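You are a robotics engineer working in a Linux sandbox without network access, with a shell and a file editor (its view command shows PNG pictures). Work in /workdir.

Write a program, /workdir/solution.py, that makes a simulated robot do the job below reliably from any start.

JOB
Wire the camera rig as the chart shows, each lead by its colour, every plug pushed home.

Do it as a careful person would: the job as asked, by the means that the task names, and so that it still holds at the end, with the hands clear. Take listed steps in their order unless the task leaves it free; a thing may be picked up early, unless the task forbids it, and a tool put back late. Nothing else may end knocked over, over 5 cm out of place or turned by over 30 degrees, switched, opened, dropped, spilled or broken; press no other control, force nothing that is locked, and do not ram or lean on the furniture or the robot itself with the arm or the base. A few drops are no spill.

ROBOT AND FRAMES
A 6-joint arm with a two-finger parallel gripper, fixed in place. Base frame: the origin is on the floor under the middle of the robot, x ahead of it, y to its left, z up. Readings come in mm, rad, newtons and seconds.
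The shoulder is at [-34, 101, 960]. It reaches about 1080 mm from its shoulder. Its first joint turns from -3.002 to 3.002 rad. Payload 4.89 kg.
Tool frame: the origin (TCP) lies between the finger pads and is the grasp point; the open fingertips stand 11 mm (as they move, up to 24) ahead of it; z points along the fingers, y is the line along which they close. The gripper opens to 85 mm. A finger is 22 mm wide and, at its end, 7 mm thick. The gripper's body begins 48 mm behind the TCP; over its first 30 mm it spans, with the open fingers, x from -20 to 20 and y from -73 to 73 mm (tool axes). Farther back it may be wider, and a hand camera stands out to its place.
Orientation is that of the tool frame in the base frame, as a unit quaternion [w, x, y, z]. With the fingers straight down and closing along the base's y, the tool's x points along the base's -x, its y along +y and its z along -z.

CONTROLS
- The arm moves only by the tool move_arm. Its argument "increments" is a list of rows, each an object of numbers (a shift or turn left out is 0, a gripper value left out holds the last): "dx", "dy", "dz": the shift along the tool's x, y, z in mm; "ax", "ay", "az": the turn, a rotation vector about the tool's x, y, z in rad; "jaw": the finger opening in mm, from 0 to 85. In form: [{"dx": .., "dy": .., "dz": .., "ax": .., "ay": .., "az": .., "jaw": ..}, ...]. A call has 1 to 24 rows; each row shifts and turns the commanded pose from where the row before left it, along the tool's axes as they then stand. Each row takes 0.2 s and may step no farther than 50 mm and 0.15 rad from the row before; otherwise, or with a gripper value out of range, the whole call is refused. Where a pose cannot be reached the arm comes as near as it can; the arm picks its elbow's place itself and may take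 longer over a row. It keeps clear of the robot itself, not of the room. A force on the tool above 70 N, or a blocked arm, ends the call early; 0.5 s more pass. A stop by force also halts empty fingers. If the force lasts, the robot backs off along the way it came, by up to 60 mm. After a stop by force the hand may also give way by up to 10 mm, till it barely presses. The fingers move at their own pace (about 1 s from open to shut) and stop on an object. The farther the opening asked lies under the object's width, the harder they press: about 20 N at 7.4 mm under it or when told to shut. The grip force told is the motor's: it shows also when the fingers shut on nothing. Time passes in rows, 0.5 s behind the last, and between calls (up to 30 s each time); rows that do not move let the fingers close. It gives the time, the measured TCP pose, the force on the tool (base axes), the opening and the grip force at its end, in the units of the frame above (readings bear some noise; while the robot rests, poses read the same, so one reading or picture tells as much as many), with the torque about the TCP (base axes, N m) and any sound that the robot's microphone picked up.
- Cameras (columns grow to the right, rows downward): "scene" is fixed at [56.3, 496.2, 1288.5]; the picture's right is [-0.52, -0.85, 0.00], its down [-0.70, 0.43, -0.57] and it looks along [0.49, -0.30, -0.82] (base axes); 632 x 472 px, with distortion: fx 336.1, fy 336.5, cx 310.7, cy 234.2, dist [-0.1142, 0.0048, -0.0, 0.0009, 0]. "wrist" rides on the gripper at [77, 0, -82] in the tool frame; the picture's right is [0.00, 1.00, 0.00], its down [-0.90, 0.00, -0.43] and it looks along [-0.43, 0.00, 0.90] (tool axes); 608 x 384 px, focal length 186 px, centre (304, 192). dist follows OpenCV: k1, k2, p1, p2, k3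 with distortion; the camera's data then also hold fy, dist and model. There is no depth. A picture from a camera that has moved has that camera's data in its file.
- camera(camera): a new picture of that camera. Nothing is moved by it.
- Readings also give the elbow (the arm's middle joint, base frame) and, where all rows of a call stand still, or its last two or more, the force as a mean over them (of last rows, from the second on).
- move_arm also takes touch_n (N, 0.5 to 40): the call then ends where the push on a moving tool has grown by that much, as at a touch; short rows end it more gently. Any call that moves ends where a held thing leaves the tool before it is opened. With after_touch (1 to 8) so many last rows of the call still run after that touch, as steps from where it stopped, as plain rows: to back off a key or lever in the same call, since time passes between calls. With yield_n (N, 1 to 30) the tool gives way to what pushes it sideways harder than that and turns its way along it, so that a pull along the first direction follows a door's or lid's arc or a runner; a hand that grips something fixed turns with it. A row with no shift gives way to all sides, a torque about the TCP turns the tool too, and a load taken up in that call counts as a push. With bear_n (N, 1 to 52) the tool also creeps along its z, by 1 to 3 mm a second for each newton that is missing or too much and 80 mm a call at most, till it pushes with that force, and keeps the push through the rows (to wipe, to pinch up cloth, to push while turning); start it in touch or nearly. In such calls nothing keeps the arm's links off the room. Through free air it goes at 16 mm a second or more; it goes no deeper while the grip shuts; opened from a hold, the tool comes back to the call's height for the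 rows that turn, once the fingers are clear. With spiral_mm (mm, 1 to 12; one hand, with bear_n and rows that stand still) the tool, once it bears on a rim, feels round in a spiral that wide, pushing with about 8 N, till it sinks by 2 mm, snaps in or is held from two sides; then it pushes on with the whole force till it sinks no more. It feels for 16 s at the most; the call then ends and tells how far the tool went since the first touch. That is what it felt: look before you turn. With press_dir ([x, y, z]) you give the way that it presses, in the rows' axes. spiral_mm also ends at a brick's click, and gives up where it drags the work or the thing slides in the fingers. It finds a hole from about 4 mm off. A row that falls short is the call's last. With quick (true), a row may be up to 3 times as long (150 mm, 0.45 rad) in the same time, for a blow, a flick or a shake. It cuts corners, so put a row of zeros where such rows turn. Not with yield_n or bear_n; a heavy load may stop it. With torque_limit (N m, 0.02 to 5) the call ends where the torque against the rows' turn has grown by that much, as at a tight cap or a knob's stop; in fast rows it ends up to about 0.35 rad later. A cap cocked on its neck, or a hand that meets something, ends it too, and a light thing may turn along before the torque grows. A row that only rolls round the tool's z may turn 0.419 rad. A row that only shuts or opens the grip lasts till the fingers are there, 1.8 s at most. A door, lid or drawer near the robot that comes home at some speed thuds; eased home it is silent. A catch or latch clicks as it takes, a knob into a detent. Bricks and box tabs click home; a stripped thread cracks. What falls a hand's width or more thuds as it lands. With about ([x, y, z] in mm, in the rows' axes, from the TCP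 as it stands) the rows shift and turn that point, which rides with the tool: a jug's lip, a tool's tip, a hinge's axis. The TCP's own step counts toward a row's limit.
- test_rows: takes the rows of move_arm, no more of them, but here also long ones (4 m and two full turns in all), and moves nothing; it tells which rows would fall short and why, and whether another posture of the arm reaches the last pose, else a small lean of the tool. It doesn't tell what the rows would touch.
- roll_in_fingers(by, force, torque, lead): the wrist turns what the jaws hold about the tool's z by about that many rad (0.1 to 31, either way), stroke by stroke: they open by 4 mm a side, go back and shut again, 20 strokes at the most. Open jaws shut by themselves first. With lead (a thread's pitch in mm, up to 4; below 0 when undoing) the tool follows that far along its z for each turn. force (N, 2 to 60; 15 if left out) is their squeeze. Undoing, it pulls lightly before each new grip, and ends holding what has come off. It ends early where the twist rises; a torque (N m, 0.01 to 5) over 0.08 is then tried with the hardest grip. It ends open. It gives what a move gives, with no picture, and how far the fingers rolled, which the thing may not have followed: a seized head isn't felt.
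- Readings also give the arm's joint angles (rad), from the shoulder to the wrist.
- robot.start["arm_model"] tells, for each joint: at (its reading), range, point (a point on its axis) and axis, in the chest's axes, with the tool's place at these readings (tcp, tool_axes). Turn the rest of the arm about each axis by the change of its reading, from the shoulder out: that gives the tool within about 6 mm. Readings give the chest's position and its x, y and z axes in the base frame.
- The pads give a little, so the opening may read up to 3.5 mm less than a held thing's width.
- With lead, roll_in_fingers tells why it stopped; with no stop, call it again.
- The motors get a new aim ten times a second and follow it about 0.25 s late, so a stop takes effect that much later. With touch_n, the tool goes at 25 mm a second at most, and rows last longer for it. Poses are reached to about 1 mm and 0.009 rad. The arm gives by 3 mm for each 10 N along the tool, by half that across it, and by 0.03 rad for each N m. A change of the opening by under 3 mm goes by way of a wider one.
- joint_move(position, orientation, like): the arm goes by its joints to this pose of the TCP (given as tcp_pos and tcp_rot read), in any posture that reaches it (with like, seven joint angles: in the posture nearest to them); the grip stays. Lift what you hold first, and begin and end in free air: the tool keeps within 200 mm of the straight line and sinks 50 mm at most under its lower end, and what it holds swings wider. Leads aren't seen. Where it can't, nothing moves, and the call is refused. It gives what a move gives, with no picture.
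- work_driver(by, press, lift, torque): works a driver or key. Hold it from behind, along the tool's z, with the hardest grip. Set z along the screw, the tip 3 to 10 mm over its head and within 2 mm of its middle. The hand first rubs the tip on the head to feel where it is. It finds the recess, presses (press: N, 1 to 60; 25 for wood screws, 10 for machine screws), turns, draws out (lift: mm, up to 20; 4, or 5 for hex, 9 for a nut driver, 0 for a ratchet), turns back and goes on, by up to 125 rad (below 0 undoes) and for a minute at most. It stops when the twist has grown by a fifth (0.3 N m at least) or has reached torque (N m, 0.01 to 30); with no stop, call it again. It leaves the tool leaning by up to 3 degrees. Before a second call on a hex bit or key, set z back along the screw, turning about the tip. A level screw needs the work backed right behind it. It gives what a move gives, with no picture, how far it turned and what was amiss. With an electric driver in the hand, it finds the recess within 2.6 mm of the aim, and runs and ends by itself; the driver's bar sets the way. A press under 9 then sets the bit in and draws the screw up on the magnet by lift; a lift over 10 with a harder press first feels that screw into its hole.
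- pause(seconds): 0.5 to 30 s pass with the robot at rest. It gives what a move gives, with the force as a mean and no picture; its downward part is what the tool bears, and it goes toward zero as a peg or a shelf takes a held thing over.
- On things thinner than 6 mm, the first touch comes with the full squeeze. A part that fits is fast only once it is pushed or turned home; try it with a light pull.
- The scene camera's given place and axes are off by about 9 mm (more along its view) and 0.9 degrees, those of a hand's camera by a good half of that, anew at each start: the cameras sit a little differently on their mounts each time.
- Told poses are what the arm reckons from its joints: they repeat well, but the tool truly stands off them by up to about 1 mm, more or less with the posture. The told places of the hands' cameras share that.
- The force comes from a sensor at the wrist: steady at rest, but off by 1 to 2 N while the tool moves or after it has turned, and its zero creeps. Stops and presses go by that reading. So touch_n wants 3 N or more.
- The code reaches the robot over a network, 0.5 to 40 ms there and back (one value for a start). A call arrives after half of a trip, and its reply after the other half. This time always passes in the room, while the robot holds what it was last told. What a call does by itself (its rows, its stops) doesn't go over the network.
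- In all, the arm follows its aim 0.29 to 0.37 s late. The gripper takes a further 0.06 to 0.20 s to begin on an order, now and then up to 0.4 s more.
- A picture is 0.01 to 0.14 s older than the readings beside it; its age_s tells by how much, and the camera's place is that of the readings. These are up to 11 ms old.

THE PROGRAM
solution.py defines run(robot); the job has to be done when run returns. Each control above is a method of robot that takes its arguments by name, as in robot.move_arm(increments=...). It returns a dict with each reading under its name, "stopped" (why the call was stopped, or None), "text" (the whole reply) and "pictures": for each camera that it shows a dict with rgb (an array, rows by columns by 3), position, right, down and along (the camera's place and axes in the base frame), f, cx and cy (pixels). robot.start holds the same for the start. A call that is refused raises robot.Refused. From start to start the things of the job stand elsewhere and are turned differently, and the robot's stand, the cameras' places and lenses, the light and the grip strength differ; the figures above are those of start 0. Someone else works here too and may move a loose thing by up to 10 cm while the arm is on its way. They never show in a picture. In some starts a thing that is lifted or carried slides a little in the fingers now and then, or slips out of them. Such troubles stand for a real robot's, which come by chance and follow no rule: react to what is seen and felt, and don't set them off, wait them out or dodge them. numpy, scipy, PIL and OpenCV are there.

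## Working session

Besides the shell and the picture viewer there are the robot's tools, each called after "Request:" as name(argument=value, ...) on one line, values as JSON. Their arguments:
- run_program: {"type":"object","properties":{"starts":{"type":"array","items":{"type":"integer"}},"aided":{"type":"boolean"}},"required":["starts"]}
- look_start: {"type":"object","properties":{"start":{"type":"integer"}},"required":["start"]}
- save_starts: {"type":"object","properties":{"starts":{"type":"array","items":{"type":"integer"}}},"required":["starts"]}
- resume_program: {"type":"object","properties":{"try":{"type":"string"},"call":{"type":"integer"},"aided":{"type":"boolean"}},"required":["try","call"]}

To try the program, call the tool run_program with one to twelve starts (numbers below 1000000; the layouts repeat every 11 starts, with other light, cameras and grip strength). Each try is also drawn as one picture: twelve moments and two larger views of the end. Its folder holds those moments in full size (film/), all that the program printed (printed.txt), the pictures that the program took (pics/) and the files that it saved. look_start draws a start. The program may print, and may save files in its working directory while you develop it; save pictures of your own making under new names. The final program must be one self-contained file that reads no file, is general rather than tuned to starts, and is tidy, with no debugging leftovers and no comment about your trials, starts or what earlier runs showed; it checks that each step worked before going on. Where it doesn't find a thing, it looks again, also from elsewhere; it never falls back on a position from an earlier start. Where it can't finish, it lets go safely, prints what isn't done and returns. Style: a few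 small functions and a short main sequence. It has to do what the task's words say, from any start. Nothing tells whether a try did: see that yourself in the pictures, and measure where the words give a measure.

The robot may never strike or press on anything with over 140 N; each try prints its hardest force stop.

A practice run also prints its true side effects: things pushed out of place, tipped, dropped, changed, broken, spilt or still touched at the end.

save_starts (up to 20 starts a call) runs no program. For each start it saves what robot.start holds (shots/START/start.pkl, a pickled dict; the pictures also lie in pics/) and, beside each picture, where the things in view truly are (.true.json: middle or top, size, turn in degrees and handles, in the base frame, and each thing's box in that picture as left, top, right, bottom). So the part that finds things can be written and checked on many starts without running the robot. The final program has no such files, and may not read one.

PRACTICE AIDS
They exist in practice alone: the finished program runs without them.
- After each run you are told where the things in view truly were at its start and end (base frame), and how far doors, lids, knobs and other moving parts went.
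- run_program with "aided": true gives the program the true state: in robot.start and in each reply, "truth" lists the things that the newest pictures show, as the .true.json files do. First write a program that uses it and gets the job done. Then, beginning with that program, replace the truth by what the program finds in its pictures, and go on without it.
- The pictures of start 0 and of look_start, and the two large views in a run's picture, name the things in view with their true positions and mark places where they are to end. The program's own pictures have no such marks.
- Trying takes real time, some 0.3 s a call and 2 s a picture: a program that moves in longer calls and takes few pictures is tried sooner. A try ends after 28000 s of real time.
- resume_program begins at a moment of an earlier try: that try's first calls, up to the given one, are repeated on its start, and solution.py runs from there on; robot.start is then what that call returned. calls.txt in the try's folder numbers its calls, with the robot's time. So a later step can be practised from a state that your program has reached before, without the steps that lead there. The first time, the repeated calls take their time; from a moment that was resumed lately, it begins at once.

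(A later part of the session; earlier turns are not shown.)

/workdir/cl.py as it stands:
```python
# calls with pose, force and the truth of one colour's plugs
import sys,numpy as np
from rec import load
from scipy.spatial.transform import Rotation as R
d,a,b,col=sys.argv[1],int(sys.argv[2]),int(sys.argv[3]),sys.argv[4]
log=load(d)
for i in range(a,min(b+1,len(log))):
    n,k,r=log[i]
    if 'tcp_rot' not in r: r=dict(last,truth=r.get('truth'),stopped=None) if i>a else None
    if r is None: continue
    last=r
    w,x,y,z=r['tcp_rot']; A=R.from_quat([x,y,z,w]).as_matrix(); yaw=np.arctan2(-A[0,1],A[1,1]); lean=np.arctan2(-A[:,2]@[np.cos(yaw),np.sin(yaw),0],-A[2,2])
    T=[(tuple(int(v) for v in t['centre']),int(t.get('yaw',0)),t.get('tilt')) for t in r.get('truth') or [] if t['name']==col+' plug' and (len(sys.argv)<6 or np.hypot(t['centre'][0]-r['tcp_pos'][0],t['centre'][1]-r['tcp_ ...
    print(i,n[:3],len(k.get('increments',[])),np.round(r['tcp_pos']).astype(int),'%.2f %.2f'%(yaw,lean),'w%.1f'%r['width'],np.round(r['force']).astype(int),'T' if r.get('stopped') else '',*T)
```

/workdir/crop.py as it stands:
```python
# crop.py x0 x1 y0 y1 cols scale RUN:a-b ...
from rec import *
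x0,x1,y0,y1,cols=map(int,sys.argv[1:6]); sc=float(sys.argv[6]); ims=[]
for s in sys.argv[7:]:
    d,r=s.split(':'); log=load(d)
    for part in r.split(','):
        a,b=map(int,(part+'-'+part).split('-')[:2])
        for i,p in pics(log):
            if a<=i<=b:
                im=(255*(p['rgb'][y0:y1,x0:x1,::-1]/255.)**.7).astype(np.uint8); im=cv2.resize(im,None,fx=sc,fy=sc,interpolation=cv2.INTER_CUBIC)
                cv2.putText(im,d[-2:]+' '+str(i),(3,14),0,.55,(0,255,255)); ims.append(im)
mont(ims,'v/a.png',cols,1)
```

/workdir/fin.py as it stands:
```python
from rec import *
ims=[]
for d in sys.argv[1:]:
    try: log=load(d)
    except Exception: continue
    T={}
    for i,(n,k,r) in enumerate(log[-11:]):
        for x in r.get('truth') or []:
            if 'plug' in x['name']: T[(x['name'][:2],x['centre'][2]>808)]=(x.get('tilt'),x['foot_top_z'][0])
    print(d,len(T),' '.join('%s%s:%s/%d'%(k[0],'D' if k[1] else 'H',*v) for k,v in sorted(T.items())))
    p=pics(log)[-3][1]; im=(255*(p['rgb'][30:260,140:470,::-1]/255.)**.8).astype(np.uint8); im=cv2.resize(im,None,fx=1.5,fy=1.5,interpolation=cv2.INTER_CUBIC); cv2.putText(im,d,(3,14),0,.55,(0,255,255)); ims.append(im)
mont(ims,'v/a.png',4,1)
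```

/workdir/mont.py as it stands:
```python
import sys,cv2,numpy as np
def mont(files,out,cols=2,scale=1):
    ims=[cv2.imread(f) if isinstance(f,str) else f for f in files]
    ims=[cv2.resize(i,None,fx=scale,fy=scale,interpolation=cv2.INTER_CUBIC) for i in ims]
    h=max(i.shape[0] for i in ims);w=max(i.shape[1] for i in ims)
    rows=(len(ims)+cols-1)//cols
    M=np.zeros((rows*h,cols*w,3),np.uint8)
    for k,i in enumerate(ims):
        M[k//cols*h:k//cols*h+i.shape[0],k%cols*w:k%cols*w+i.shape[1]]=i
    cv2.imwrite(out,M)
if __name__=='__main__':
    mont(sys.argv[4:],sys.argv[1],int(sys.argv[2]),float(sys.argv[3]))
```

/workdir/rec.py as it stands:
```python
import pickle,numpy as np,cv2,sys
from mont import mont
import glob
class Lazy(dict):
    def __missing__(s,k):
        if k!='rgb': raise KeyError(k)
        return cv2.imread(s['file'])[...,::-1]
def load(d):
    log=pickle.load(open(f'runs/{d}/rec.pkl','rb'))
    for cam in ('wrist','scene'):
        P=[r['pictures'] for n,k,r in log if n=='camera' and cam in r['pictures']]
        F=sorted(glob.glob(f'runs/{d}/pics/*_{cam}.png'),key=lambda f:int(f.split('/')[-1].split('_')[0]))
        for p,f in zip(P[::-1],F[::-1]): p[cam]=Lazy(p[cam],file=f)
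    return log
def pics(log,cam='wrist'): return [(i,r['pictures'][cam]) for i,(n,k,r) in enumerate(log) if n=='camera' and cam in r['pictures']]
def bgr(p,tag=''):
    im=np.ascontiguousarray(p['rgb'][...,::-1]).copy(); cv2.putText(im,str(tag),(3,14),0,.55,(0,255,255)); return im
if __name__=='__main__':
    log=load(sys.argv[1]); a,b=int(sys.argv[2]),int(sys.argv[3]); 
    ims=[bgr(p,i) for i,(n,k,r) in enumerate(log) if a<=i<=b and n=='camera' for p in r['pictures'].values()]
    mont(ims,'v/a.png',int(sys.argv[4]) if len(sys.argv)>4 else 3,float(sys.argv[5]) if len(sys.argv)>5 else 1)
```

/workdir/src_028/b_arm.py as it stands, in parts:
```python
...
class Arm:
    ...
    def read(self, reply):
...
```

```bash
cd /workdir; python st1.py $(ls runs | grep -E '^028_'); python lg.py 028_start72 028_start69 028_start58 | cut -c1-300
```

```text
028_start49 [8@62 S d14.2 f0/0] 3 6 0 7 2 9 5 11 4 10 [1@517 S d9.1 f0/0]
028_start58 8 3 9 5 6 0 [7@325 S d14.0 f0/0] 2 11 4 10 [1@570 - d8.9 f1/1] [1@586 - d6.6 f3/3] [1@601 - d9.8 f0/1] [1@616 - d11.0 f0/1] [1@670 S d9.2 f0/1] 6 0
028_start69 8 3 9 5 6 0 7 2 11 4 [10@539 - d0.5 f9/78] [10@553 - d0.2 f9/77] [10@565 - d0.1 f9/78] [10@578 - d0.0 f9/108] [10@680 - d0.5 f9/74] [10@692 S d9.0 f0/0] 1
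028_start70 8 3 [7@150 - d10.1 f4/5] 7 2 6 0 9 5 [11@434 S d13.0 f0/0] 11 4 [10@549 S d8.0 f0/0] 10 1
028_start71 8 3 6 0 7 [2@271 S d14.2 f0/0] 9 5 [11@396 - d13.4 f2/3] [11@411 S d14.6 f1/2] 4 10 1
028_start72 8 3 7 2 6 0 9 5 11 4 10 10 10 10 10 10 [10@1073 - d9.5 f1/1] [10@1090 - d-2.8 f11/106] 10 10 10
028_start73 8 3 [7@159 S d14.0 f0/0] [2@206 - d9.7 f4/5] 2 6 0 9 5 10 1 11 4
028_start74 9 5 11 4 8 8 [3@338 S d14.2 f0/0] 6 0 7 2 [10@545 - d4.1 f7/73] [10@557 - d1.0 f8/76] [10@569 - d1.1 f8/76] [10@581 S d9.1 f0/0] [1@627 S d9.2 f0/0]
028_start75 8 3 [7@165 - d0.2 f12/43] [7@176 - d8.1 f5/7] 7 2 [6@268 S d7.9 f2/1] [6@283 S d9.1 f0/0] 0 [9@377 - d10.5 f?/?] 9 5 [11@474 S d14.2 f0/0] 4 10 1
028_start76 8 3 7 2 6 0 9 5 11 4 10 [1@555 S d8.9 f0/1]
028_start77 8 [3@96 S d14.1 f0/0] 7 [2@179 - d10.2 f4/5] 2 6 0 9 5 10 [1@473 S d7.9 f2/2] 1 11 4
028_start78 8 3 7 2 6 0 9 5 11 [4@444 - d9.9 f4/5] 4 10 1
== 028_start72
38 n0 pu(612,514,747,-176,2,-2) c0.00/0.04 >530,556,-176,L0.8 T sq? t0.4/0.1 in8y2.0OK14.5
83 n1 pu(728,432,746,53,2,-6) >734,424,37,L0.8 sq? t1.8/1.9 in3y-0.8OK14.4
129 n2 ye(569,-310,747,-155,1,6) L1.05 t1.5/1.5 in7y0.0OK14.6
169 n3 ye(703,462,747,87,1,-6) >722,424,35,L0.8 sq? t2.1/2.0 in2y-0.8OK14.7
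213 n4 bl(608,-185,746,-155,2,9) c0.00/0.04 >530,-224,-155,L1.05 T t1.2/1.2 in6y-1.6OK9.6
261 n5 bl(558,529,747,120,2,7) c0.08/0.06 >530,556,120,L0.92 |slide 8 a(-10,0) t0.7/0.8 in0y-1.6OK10.3
310 n6 re(490,-106,747,162,0,4) L1.05 t0.8/1.1 in9y0.4OK9.7
349 n7 re(618,-143,747,-125,2,6) >578,-176,-125,L0.92 a(-21,-1) T a(-7,-0) T |no grip [-10.2 -16.4 2. 0. 0. ] 24.8
390 n7 re(597,-148,746,-130,1,7) >530,-152,-130,L0.92 T a(-16,-2) T a(-4,-1) T a(-4,0) |no grip [ -8.8 -13.2 1.5 0. 0. ] 24.8
431 n7 re(549,-129,746,-148,2,7) >494,-116,-166,L0.92 T a(-29,0)f0.00 |no grip [-0.4 0.5 -0.6 0. 0. ] 0.0
463 n7 re(530,-102,746,-159,2,7) >590,-116,166,L0.92 T a(13,3) a(3,-0) sq? t1.0/1.1 in5y0.8OK10.1
512 n8 or(481,439,747,-157,1,1) L1.05 t1.2/1.3 in11y-2.0OK14.4
551 n9 or(650,-279,747,-117,1,4) L0.8 sq? t2.9/2.8 in4y-1.6OK14.4
588 n10 gr(471,392,747,-162,0,-2) L1.05 sq? t0.8/0.7 in10y-1.6OK9.6
627 n11 gr(615,-230,746,-113,2,-6) |shift None
642 n11 |start over green |[645] HEARD pop sq? t0.0/0.0 in10y-1.6OK9.5
674 n11 gr(555,-196,746,-131,2,10) |shift None
689 n11 gr(555,-196,746,-131,3,10) |shift None
704 n11 |start over green |[707] HEARD pop sq? t-0.3/-0.3 T in10y1.6OK9.9
739 n11 gr(708,-164,746,-96,3,10) |shift None
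755 n11 gr(707,-164,746,-97,3,-5) |shift None
771 n11 |start over green |[774] HEARD pop sq? t0.1/0.0 T in10y1.6OK9.9
806 n11 gr(645,-158,746,-119,3,9) |shift None
822 n11 gr(645,-158,746,-119,3,10) |shift None
838 n11 |start over green |[841] HEARD pop sq? t6.9/-0.1 T in10y1.6OK10.1
873 n11 gr(743,-166,746,-87,4,8) |shift None
889 n11 gr(743,-166,746,-87,4,8) |shift None
905 n11 gr(729,10,713,-139,-58,-40)f0.00
920 n11 gr(741,-161,752,79,36,-19) c0.00/0.05 |shift None
935 n11 gr(743,-166,746,-87,3,9) |shift None
951 n11 gr(743,-149,745,-84,4,26)f0.60 |shift None
966 n11 |start over green |[969] HEARD pop sq? t7.9/0.1 T in10y1.6OK10.4
1001 n11 gr(595,-118,746,-149,2,9) |shift None
1018 n11 gr(596,-118,746,-149,2,8) |shift None
1035 n11 gr(595,-118,746,-149,2,7)f0.83 |shift None
1052 n11 |start over green |[1055] HEARD pop sq? t9.2/0.1 T in10y1.6FAIL d9.5 s8.5 sq? t-1.0/3.2 T T |sweep stopped in10y1.6FAIL d-2.8 s1.8 T
1109 n10 gr(620,-201,748,-47,2,-18) >602,-200,-47,L0.92 a(1,-1)f0.67 |no grip [-0.5 0.2 0.2 0. 0. ] 13.9
1135 n10 gr(677,-227,746,-125,2,9) >626,-284,-125,L0.92 T sq? t1.5/1.6 in10y1.6OK9.7
1182 n11 gr(746,-164,749,70,-19,-5) |shift None
1198 n11 |start over green |[1201] HEARD pop sq? t-0.1/0.1 in10y1.6OK9.8
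1232 n11 gr(574,-116,747,158,1,-4) |shift None
1247 n11 gr(574,-116,747,158,1,-3) |shift None
1262 n11 gr(574,-116,747,158,1,-6) |shift None
1277 n11 |start over green |[1280] HEARD pop sq? t0.1/0.1 in10y1.6OK9.7
1311 n11 gr(635,-124,746,178,1,12) |shift None
1326 n11 |Not done, still to be connected: green
== 028_start69
36 n0 pu(763,487,746,146,2,-6) >752,471,129,L0.92 a(5,1) SHORT SHORT SHORT t0.9/1.0 in8y2.0OK15.1
86 n1 pu(779,408,747,105,-0,-5) L0.92 t1.5/1.5 in3y0.0OK15.1
122 n2 re(605,-127,747,-154,-0,-1) >704,-273,-154,L0.92 T a(5,0) t1.0/1.1 in9y0.4OK9.8
168 n3 re(771,-188,747,-103,0,4) c0.00/0.03 >836,-237,-103,L0.8 T a(9,-0) a(3,-1) t1.5/1.5 in5y0.0OK10.5
215 n4 bl(617,-220,747,-160,0,-2) L1.05 |[225] STOP stopped in row 13: the held thing left the tool; the comman |[225] HEARD thud |mishap stopped in row 13: the held thing left the tool; the command
239 n4 bl(630,-257,747,-159,0,1) L1.05 t1.9/2.1 in6y-1.6OK9.9
280 n5 bl(739,371,749,135,5,20) c0.01/0.09 >752,399,135,L0.8 T t1.3/1.5 in0y-1.6OK10.1
324 n6 ye(646,-373,747,-174,-0,1) L0.92 t1.3/1.4 in7y2.0OK14.7
363 n7 ye(747,443,747,119,-0,-4) L0.8 t1.0/1.2 in2y0.0OK14.5
399 n8 or(694,376,747,158,-0,-1) L0.8 t1.1/1.1 in11y-2.0OK14.7
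438 n9 or(769,-346,747,-107,-0,2) L0.92 t1.4/1.4 in4y0.0OK15.4
474 n10 gr(601,257,747,-176,-0,-7) >632,315,-176,L0.92 T a(26,4) |no grip [0.5 0.4 0.2 0. 0. ] 3.1 SHORT SHORT
506 n10 gr(606,220,747,-171,0,-4) >644,363,172,L0.92 T t-1.6/-1.8 in10y0.0FAIL d0.5 s0.6 sq? t-2.1/-2.2 T T |sweep stopped in10y1.6FAIL d0.2 s0.1 t-2.5/-2.5 in10y0.0FAIL d0.1 s0.1 sq? t-2.3/-2.3 T in10y1.6FAIL d0.0 s-0.0 T
597 n10 |pair 1.55 -> 1.13 gr(736,-205,749,-43,1,-10) L0.92 a(2,-0) |no grip [-0.3 -0.6 0. 0. 0. ] 14.1 >692,-261,-60,L0.92 a(16,-4) a(-8,-1) T a(13,-1) |no grip [-0.6 -0.7 -0.1 0. 0. ] 14.5
640 n10 |pair 1.04 -> 1.06 gr(696,-274,760,-67,-3,5) c0.00/0.03 L1.05 a(-10,0) a(-10,-1) |no grip [ 0.1 -0.2 -0.2 0. 0. ] 14.5 >740,-273,-67,L0.92 a(-6,-1) a(5,-1) t1.5/1.3 in10y0.0FAIL d0.5 s-0.0 sq? t1.5/1.3 in10y1.6OK9.0
706 n11 gr(873,-206,746,-69,-1,9) >812,-249,-52,L0.8 a(-19,-0) a(-21,-0) a(-21,-0) |no grip [-0.4 -0.2 1.8 0. -0. ] 24.8
745 n11 gr(775,-201,747,-91,1,7) >740,-225,-91,L0.8 a(-16,-2) a(-4,-2) sq? t6.8/1.4 in1y-1.6OK9.5
797 n12 |All six leads are connected.
== 028_start58
38 n0 pu(764,486,746,146,2,-6) >751,469,129,L0.92 a(6,1) t-0.1/-0.4 in8y2.0OK14.3
89 n1 pu(787,408,746,102,1,-6) L0.92 sq? t1.1/1.1 in3y0.0OK14.6
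125 n2 re(605,-128,747,-154,0,0) >703,-275,-154,L0.92 T a(4,0) t0.8/0.9 in9y0.4OK10.1
171 n3 re(792,-222,747,-91,1,6) c0.02/0.03 >835,-239,-91,L0.8 |slide 8 T a(2,-1) sq? t1.5/1.5 in5y0.0OK10.1
215 n4 bl(616,-220,747,-160,0,-0) L1.05 t0.8/0.7 in6y-1.6OK9.5
256 n5 bl(789,399,747,113,1,-4) >787,409,113,L0.8 T t1.5/1.7 in0y-1.6OK9.9
300 n6 ye(645,-374,747,-174,0,1) L0.92 t1.0/0.5 in7y2.0OK14.0
339 n7 ye(768,430,747,120,0,-4) L0.8 sq? t1.0/0.8 in2y0.0OK14.4
375 n8 or(693,374,747,156,0,-1) L0.92 t0.6/0.4 in11y-2.0OK14.4
414 n9 or(766,-345,747,-106,0,4) L0.92 t1.2/1.1 in4y0.0OK14.4
450 n10 gr(602,256,747,-176,0,-8) >643,325,-176,L0.92 T a(25,-1) |no grip [-0.2 0.6 0.1 0. 0. ] 2.4 SHORT SHORT SHORT SHORT SHORT SHORT
486 n10 gr(606,219,747,-171,1,-1) >643,385,171,L0.92 T sq? t0.4/0.6 T in10y1.6OK9.6
535 n11 gr(798,-234,749,-77,1,23) >787,-251,-60,L0.8 T a(-8,-1) sq? t3.5/2.5 in1y-1.6FAIL d8.9 s9.8 sq? t-1.5/-1.3 T |[586] HEARD pop in1y-1.6FAIL d6.6 s8.2 t-1.1/-0.8 in1y-1.6FAIL d9.8 s7.2 t-1.5/-1.5 in1y-1.6FAIL d11.0 s8.5 |not standing blue 0
639 n10 gr(753,292,756,61,41,-4) >619,205,78,L0.8 T a(-2,0) t0.6/0.6 in1y0.0OK9.2
684 n11 |start over blue |[686] STOP stopped in row 1: the held thing left the tool; the command |[687] HEARD pop t6.3/6.2 in6y-1.6OK11.5
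718 n11 bl(736,321,747,-7,8,2) L0.92 |no grip [0.2 0. 0.1 0. 0. ] 14.0 >859,385,-7,L0.92 |no grip [-0.4 -0.3 0.1 0. 0. ] 14.0
751 n11 bl(736,320,748,-2,2,-8) L0.92 sq? t11.6/4.8 in0y0.0OK9.5
789 n12 |All six leads are connected.
```

```bash
cd /workdir; python fin.py $(ls runs | grep -E '^028_')
```

```text
028_start49 10 blH:8/776 blD:1/795 grH:0/775 grD:2/795 orH:0/770 orD:2/792 puH:0/770 puD:0/790 yeH:0/770 yeD:0/790
028_start58 11 blH:2/775 blD:0/795 grH:2/776 grD:2/795 orH:0/770 orD:0/791 puH:0/770 puD:1/790 reH:2/775 yeH:0/770 yeD:0/790
028_start69 10 blH:10/775 blD:3/795 grH:1/775 grD:2/795 orH:1/774 orD:1/791 puH:0/770 puD:0/790 yeH:0/770 yeD:0/790
028_start70 10 blH:4/775 blD:0/795 grH:3/775 grD:0/795 orH:0/770 orD:0/790 puH:0/770 puD:1/790 yeH:0/770 yeD:0/790
028_start71 10 blH:1/775 blD:2/795 grH:3/775 grD:1/795 orH:0/770 orD:0/794 puH:0/770 puD:0/790 yeH:0/770 yeD:0/790
028_start72 10 blH:0/775 blD:3/795 grH:90/740 grD:4/795 orH:0/770 orD:1/791 puH:0/770 puD:0/790 yeH:0/770 yeD:0/790
028_start73 10 blH:6/776 blD:0/795 grH:1/775 grD:1/795 orH:1/770 orD:0/790 puH:0/770 puD:0/790 yeH:0/770 yeD:0/790
028_start74 11 blH:8/775 blD:1/795 grH:1/775 grD:5/795 orH:0/770 orD:0/790 puH:1/770 puD:0/790 reD:1/794 yeH:1/770 yeD:0/790
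028_start75 10 blH:1/775 blD:2/796 grH:0/775 grD:1/795 orH:0/770 orD:0/791 puH:0/770 puD:0/790 yeH:1/770 yeD:0/790
028_start76 10 blH:6/775 blD:1/795 grH:10/776 grD:0/795 orH:0/770 orD:0/791 puH:0/770 puD:1/790 yeH:0/770 yeD:0/790
028_start77 10 blH:1/775 blD:2/795 grH:0/775 grD:3/795 orH:0/770 orD:0/790 puH:1/770 puD:0/790 yeH:0/770 yeD:0/790
028_start78 10 blH:2/775 blD:11/795 grH:1/775 grD:2/795 orH:0/770 orD:0/790 puH:0/770 puD:0/790 yeH:0/770 yeD:0/790
```

View /workdir/v/a.png

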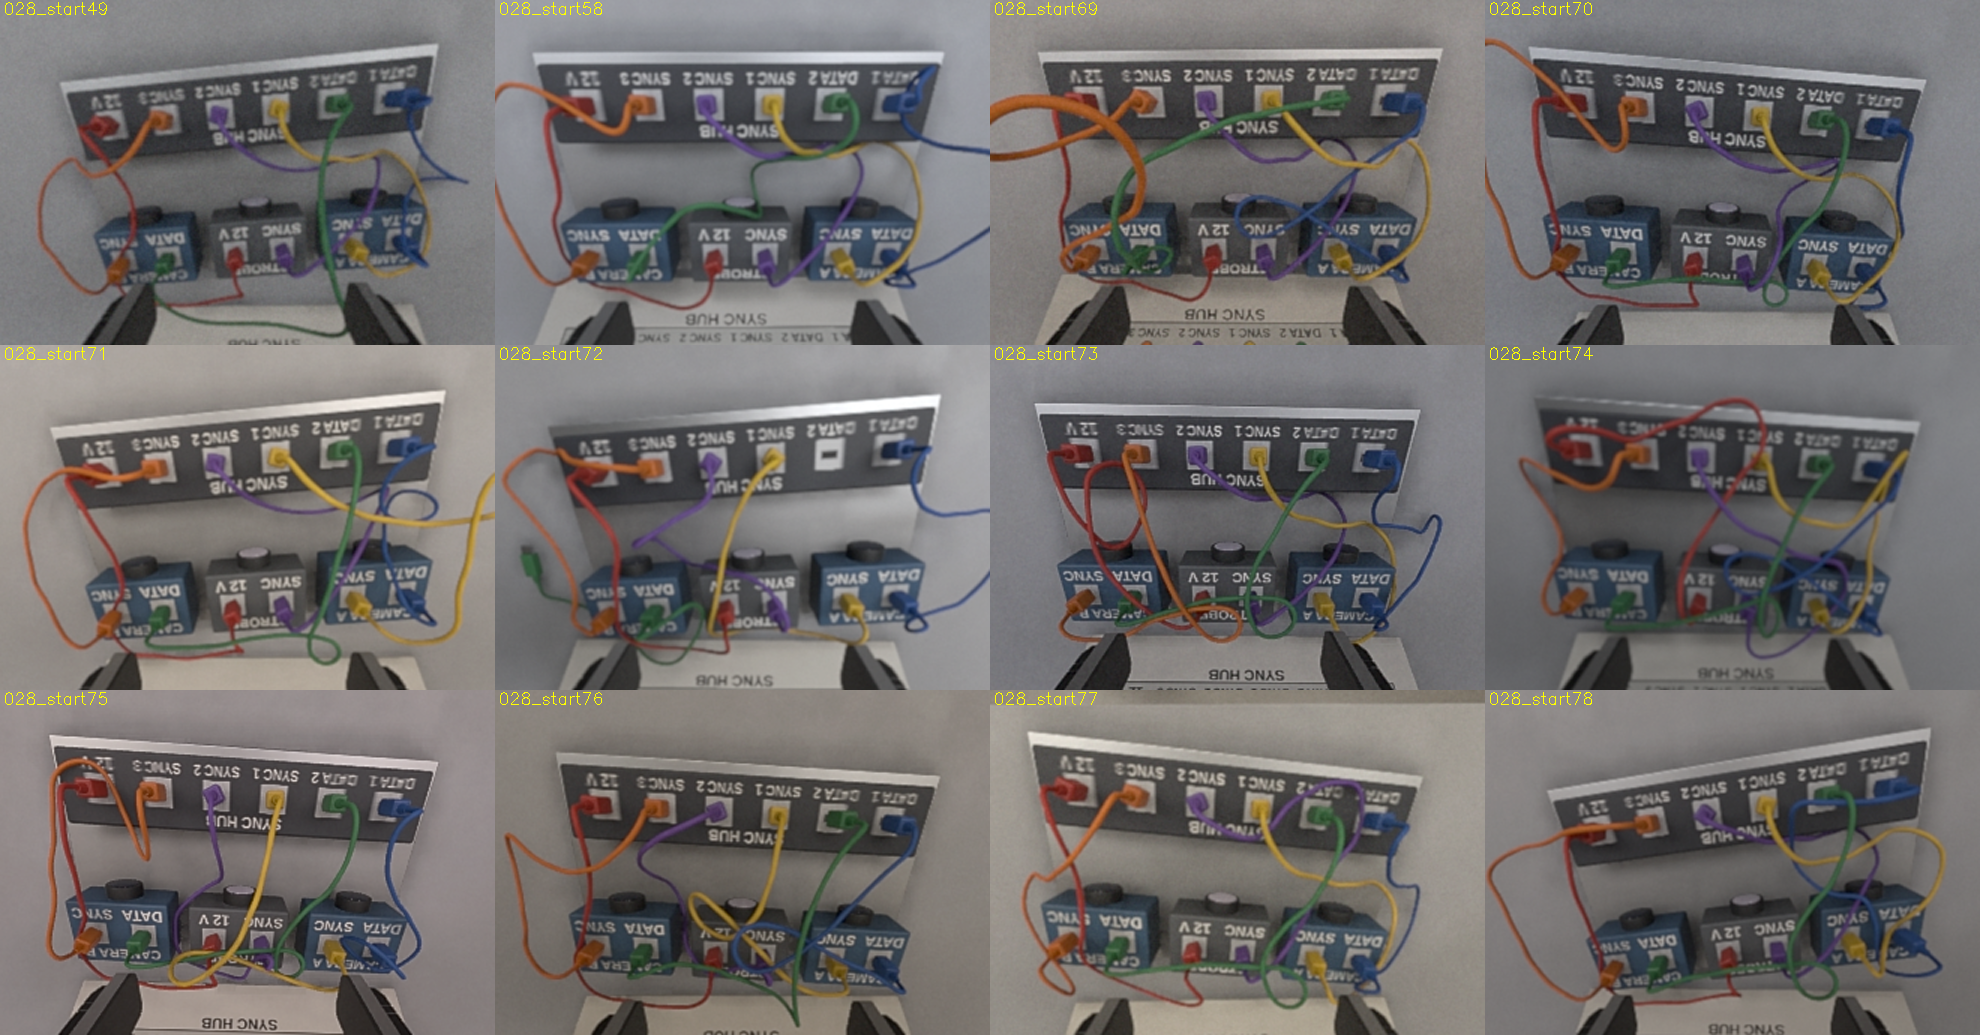

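```bash
cd /workdir; cat > st2.py <<'E'
# history of each seated plug's foot height over home, where it ever is 2 mm or more proud after being let go
import re,sys,numpy as np
from rec import load
COL={0:'blue',6:'blue',2:'yellow',7:'yellow',3:'purple',8:'purple',5:'red',9:'red',1:'green',10:'green',4:'orange',11:'orange'}
for d in sys.argv[1:]:
    try: log=load(d)
    except Exception as e: continue
    t=open(f'runs/{d}/log.txt').read()
    ins=re.findall(r'in (\d+) yaw (\S+) (.*?) depth (\S+) sank (\S+)',t)
    calls=[i for i,(n,k,r) in enumerate(log) if 'spiral_mm' in k]
    last={int(s[0]):i for s,i in zip(ins,calls)}
    for s,i in last.items():
        c=COL[s]; home=(770 if c in('yellow','purple','orange') else 775)+(20 if s>5 else 0); p=log[i][2]['tcp_pos']; h=[]
        for j in range(i,len(log)):
            T=[x for x in log[j][2].get('truth') or [] if x['name']==c+' plug' and np.hypot(x['centre'][0]-p[0],x['centre'][1]-p[1])<45]
            if T and (not h or h[-1][1]!=T[0]['foot_top_z'][0]-home): h.append((j,int(T[0]['foot_top_z'][0]-home)))
        if h and max(v for j,v in h)>=2: print(d,s,' '.join('%d:%+d'%x for x in h[:14]))
E
python st2.py $(ls runs | grep -E '^02[458]_' | grep -v 025_start58)
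```

```text
025_start51 1 200:+0 382:+1 387:+2 470:+1 518:+2
025_start52 5 100:-1 102:+0 182:-1 184:+0 197:-1 198:+1 199:+3
028_start49 11 397:+0 398:+1 421:+2
028_start69 4 460:+0 771:+4
028_start71 11 411:+1 412:+2 492:+3 496:+2 497:+3 539:+4
```

```bash
cd /workdir; python lg.py 028_start49:8:10 028_start71:8:11 028_start74:10:12 028_start75 | cut -c1-250; python cl.py 028_start49 395 424 orange | cut -c1-140;  python cl.py 028_start69 766 775 orange | cut -c1-140; python cl.py 025_start52 195 200 red | cut -c1-140; python crop.py 150 460 40 290 5 1.2 028_start49:396-433 028_start69:764-785 028_start71:394-412,490-500
```

```text
== 028_start49
361 n8 or(591,512,747,-149,0,2) >544,515,-166,L0.8 a(-11,-0) t0.5/0.3 in11y-2.0OK14.5
411 n9 or(658,-266,747,-107,0,3) L0.92 t-0.0/0.4 in4y-0.4OK14.4
== 028_start71
360 n8 or(592,511,747,-149,1,2) >545,514,-166,L0.8 T a(-7,1) t0.4/0.6 in11y-2.0FAIL d13.4 s5.6 t-2.4/-2.3 in11y-2.0OK14.6
425 n9 or(657,-260,747,-95,1,4) L0.8 sq? t0.0/0.0 in4y-1.6OK14.6
462 n10 gr(636,400,747,168,1,-5) >569,418,168,L0.92 T sq? t2.2/2.2 T in10y1.6OK10.1
== 028_start74
436 n8 ye(630,-359,747,-160,0,3) L1.05 t0.7/0.8 in7y2.0OK14.5
475 n9 ye(779,408,747,96,2,-4) L0.8 sq? t1.4/1.3 in2y0.0OK14.3
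== 028_start75
36 n0 pu(639,531,748,-148,0,0) >594,542,161,L0.92 a(-4,1) t1.9/1.8 in8y2.0OK14.6
85 n1 pu(814,374,747,68,-2,-5) >798,374,67,L0.8 T a(3,-1) sq? t1.7/2.0 in3y0.4OK14.8
128 n2 ye(748,-340,748,-166,0,0) >750,-322,-149,L0.8 a(9,1) t1.5/1.7 in7y0.0FAIL d0.2 s-0.0 t1.7/1.5 in7y0.0FAIL d8.1 s7.8 t-0.9/-0.7 in7y0.0OK14.9
205 n3 ye(715,444,747,105,0,-4) L0.8 sq? t2.1/2.3 in2y0.0OK15.1
241 n4 bl(551,-228,747,-167,1,-1) L1.05 sq? t2.7/2.8 in6y-1.6OK7.9 |[272] HEARD pop sq? t-0.2/-0.3 in6y-1.6OK9.1
297 n5 bl(720,395,747,91,3,-8) c0.08/0.09 >726,434,91,L0.8 a(-20,-0) t2.5/2.5 in0y-1.6OK10.1
345 n6 re(732,-220,747,179,-0,-1) >702,-238,179,L0.8 T a(2,1) t2.0/2.0 in9y0.4FAIL d10.5 s7.0 sq? t-1.9/-2.0 in9y0.4OK10.2
406 n7 re(717,-193,747,-118,0,2) >762,-214,-118,L0.8 a(4,1) t0.7/0.7 in5y0.0OK10.5
449 n8 or(554,382,747,178,0,-1) L1.05 t1.8/1.9 in11y-2.0OK14.2
488 n9 or(653,-317,747,-117,0,2) L0.8 t0.6/0.6 in4y0.0OK15.0
524 n10 gr(647,317,747,-177,1,6) L0.92 sq? t1.8/1.6 T in10y1.6OK9.4
566 n11 gr(707,-213,747,-122,2,2) >726,-226,-122,L0.8 T t1.3/1.1 in1y0.0OK9.9
611 n12 |All six leads are connected.
395 mov 18 [703  38 846] -1.89 -0.76 w14.0 [0 0 0]  ((658, -269, 747), 161, 90) ((697, 19, 830), -108, 0)
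396 cam 0 [703  38 846] -1.89 -0.76 w14.0 [0 0 0]  ((658, -269, 747), 161, 90) ((697, 19, 830), -108, 0)
397 mov 3 [705  42 831] -1.89 -0.84 w14.0 [0 1 2] T ((658, -269, 747), 162, 90) ((698, 21, 816), -109, 4)
398 mov 1 [705  42 831] -1.89 -0.84 w22.7 [0 0 0]  ((658, -269, 747), 162, 90) ((698, 21, 816), -110, 4)
399 mov 5 [711  59 902] -1.89 -0.84 w22.7 [0 0 0]  ((658, -269, 747), 162, 90) ((698, 21, 816), -110, 4)
400 mov 21 [ 632 -150  969] -0.00 0.15 w22.7 [ 0  1 -1]  ((658, -269, 747), 162, 90) ((698, 21, 816), -110, 4)
401 mov 2 [ 631 -149  970] 0.00 0.15 w85.3 [ 0  0 -1]  ((658, -269, 747), 162, 90) ((698, 21, 816), -110, 4)
402 cam 0 [ 631 -149  970] 0.00 0.15 w85.3 [ 0  0 -1]  ((658, -269, 747), 162, 90) ((698, 21, 816), -110, 4)
403 mov 5 [ 631 -149  970] 0.00 -0.35 w85.3 [ 0  0 -2]  ((658, -269, 747), 162, 90) ((698, 21, 816), -110, 4)
404 cam 0 [ 631 -149  970] 0.00 -0.35 w85.3 [ 0  0 -2]  ((658, -269, 747), 162, 90) ((698, 21, 816), -110, 4)
405 mov 8 [630 151 971] 0.00 -0.00 w85.3 [ 0  0 -1]  ((658, -269, 747), 162, 90) ((698, 21, 816), -110, 4)
406 cam 0 [630 151 971] 0.00 -0.00 w85.3 [ 0  0 -1]  ((658, -269, 747), 162, 90) ((698, 21, 816), -110, 4)
407 mov 8 [630 451 971] 0.01 -0.35 w85.3 [ 1  1 -2]  ((658, -269, 747), 162, 90) ((698, 21, 816), -110, 4)
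408 cam 0 [630 451 971] 0.01 -0.35 w85.3 [ 1  1 -2]  ((658, -269, 747), 162, 90) ((698, 21, 816), -110, 4)
409 mov 5 [631 450 970] 0.00 0.15 w85.3 [0 0 0]  ((658, -269, 747), 162, 90) ((698, 21, 816), -110, 4)
410 cam 0 [631 450 970] 0.00 0.15 w85.3 [0 0 0]  ((658, -269, 747), 162, 90) ((698, 21, 816), -110, 4)
411 mov 22 [ 732 -235  800] 1.27 -0.00 w23.5 [ 2  1 -2]  ((658, -269, 747), 162, 90) ((698, 21, 816), -110, 4)
412 cam 0 [ 732 -235  800] 1.27 -0.00 w23.5 [ 2  1 -2]  ((658, -269, 747), 162, 90) ((698, 21, 816), -110, 4)
413 mov 6 [ 615 -201  802] 1.27 -0.00 w23.5 [ 1  1 -2]  ((658, -269, 747), 162, 90) ((698, 21, 816), -110, 4)
414 cam 0 [ 615 -201  802] 1.27 -0.00 w23.5 [ 1  1 -2]  ((658, -269, 747), 162, 90) ((698, 21, 816), -110, 4)
415 mov 11 [ 663 -250  795] 1.27 0.92 w23.5 [ 0 -1  0]  ((658, -269, 747), 162, 90) ((698, 21, 816), -110, 4)
416 cam 0 [ 663 -250  795] 1.27 0.92 w23.5 [ 0 -1  0]  ((658, -269, 747), 162, 90) ((698, 21, 816), -110, 4)
417 mov 1 [ 664 -251  782] 1.27 0.92 w23.5 [ 1 -1 -1]  ((658, -269, 747), 162, 90) ((698, 21, 816), -110, 4)
418 mov 4 [ 663 -250  766] 1.27 0.92 w23.5 [-1  0  0]  ((658, -269, 747), 162, 90) ((698, 21, 816), -110, 4)
419 mov 1 [ 663 -250  766] 1.27 0.92 w14.0 [0 0 0]  ((658, -269, 747), 163, 90) ((698, 21, 816), -110, 4)
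420 cam 0 [ 663 -250  766] 1.27 0.92 w14.0 [0 0 0]  ((658, -269, 747), 163, 90) ((698, 21, 816), -110, 4)
421 mov 24 [ 617 -146  949] 0.33 -0.07 w14.0 [ 0  1 -1]  ((622, -145, 924), 109, 34) ((698, 21, 818), -106, 3)
422 mov 18 [ 581   55 1071] -0.14 -0.55 w14.0 [ 0  1 -2]  ((597, 52, 1050), 81, 6) ((698, 21, 818), -106, 3)
423 cam 0 [ 581   55 1071] -0.14 -0.55 w14.0 [ 0  1 -2]  ((597, 52, 1050), 81, 6) ((698, 21, 818), -106, 3)
424 mov 13 [530  82 859] -0.31 -0.65 w14.0 [ 0  1 -2]  ((548, 76, 841), 72, 1) ((698, 21, 818), -106, 3)
766 mov 1 [ 739 -191  767] 1.55 0.80 w24.8 [0 0 0]  ((699, 2, 796), 87, 0) ((829, -65, 817), -111, 0)
767 mov 3 [ 739 -186  767] 1.55 0.80 w24.8 [0 0 0]  ((699, 2, 796), 87, 0) ((829, -65, 817), -111, 0)
768 mov 1 [ 739 -186  767] 1.55 0.80 w14.1 [0 0 0]  ((699, 2, 796), 87, 0) ((829, -65, 817), -111, 0)
769 cam 0 [ 739 -186  767] 1.55 0.80 w14.1 [0 0 0]  ((699, 2, 796), 87, 0) ((829, -65, 817), -111, 0)
770 mov 24 [714 -98 945] 0.46 -0.07 w14.1 [ 3  0 -4]  ((699, 2, 796), 87, 0) ((828, -65, 817), -110, 3)
771 mov 18 [ 715   76 1069] -0.14 -0.55 w14.1 [ 2 -3 -2]  ((699, 2, 799), 51, 1) ((828, -65, 817), -110, 1)
772 cam 0 [ 715   76 1069] -0.14 -0.55 w14.1 [ 2 -3 -2]  ((699, 2, 799), 51, 1) ((828, -65, 817), -110, 1)
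773 mov 24 [678 163 904] -1.45 -0.76 w14.1 [ 2 -4 -1]  ((699, 2, 799), 51, 1) ((828, -65, 817), -110, 1)
774 mov 5 [675 172 851] -1.57 -0.77 w14.1 [ 2 -3 -2]  ((699, 2, 799), 51, 1) ((828, -65, 817), -110, 1)
775 cam 0 [675 172 851] -1.57 -0.77 w14.1 [ 2 -3 -2]  ((699, 2, 799), 51, 1) ((828, -65, 817), -110, 1)
195 mov 6 [650 -11 829] -0.04 -0.83 w14.3 [0 0 1] T ((803, 20, 818), -115, 1) ((668, -76, 798), 178, 2)
196 mov 4 [651 -25 833] -0.04 -0.83 w14.0 [0 0 0]  ((802, 20, 818), -115, 1) ((668, -76, 798), 178, 2)
197 mov 24 [610 -17 830] -0.04 -0.83 w14.0 [0 0 0]  ((802, 20, 818), -115, 1) ((669, -76, 798), 178, 2)
198 mov 24 [664 -52 833] -0.05 -0.83 w14.0 [-3  1  5] T ((802, 20, 818), -115, 1) ((674, -76, 800), 174, 17)
199 mov 6 [650 -26 831] -0.05 -0.82 w14.0 [0 0 0]  ((802, 20, 818), -115, 1) ((669, -76, 802), 178, 4)
200 cam 0 [650 -26 831] -0.05 -0.82 w14.0 [0 0 0]  ((802, 20, 818), -115, 1) ((669, -76, 802), 178, 4)
```

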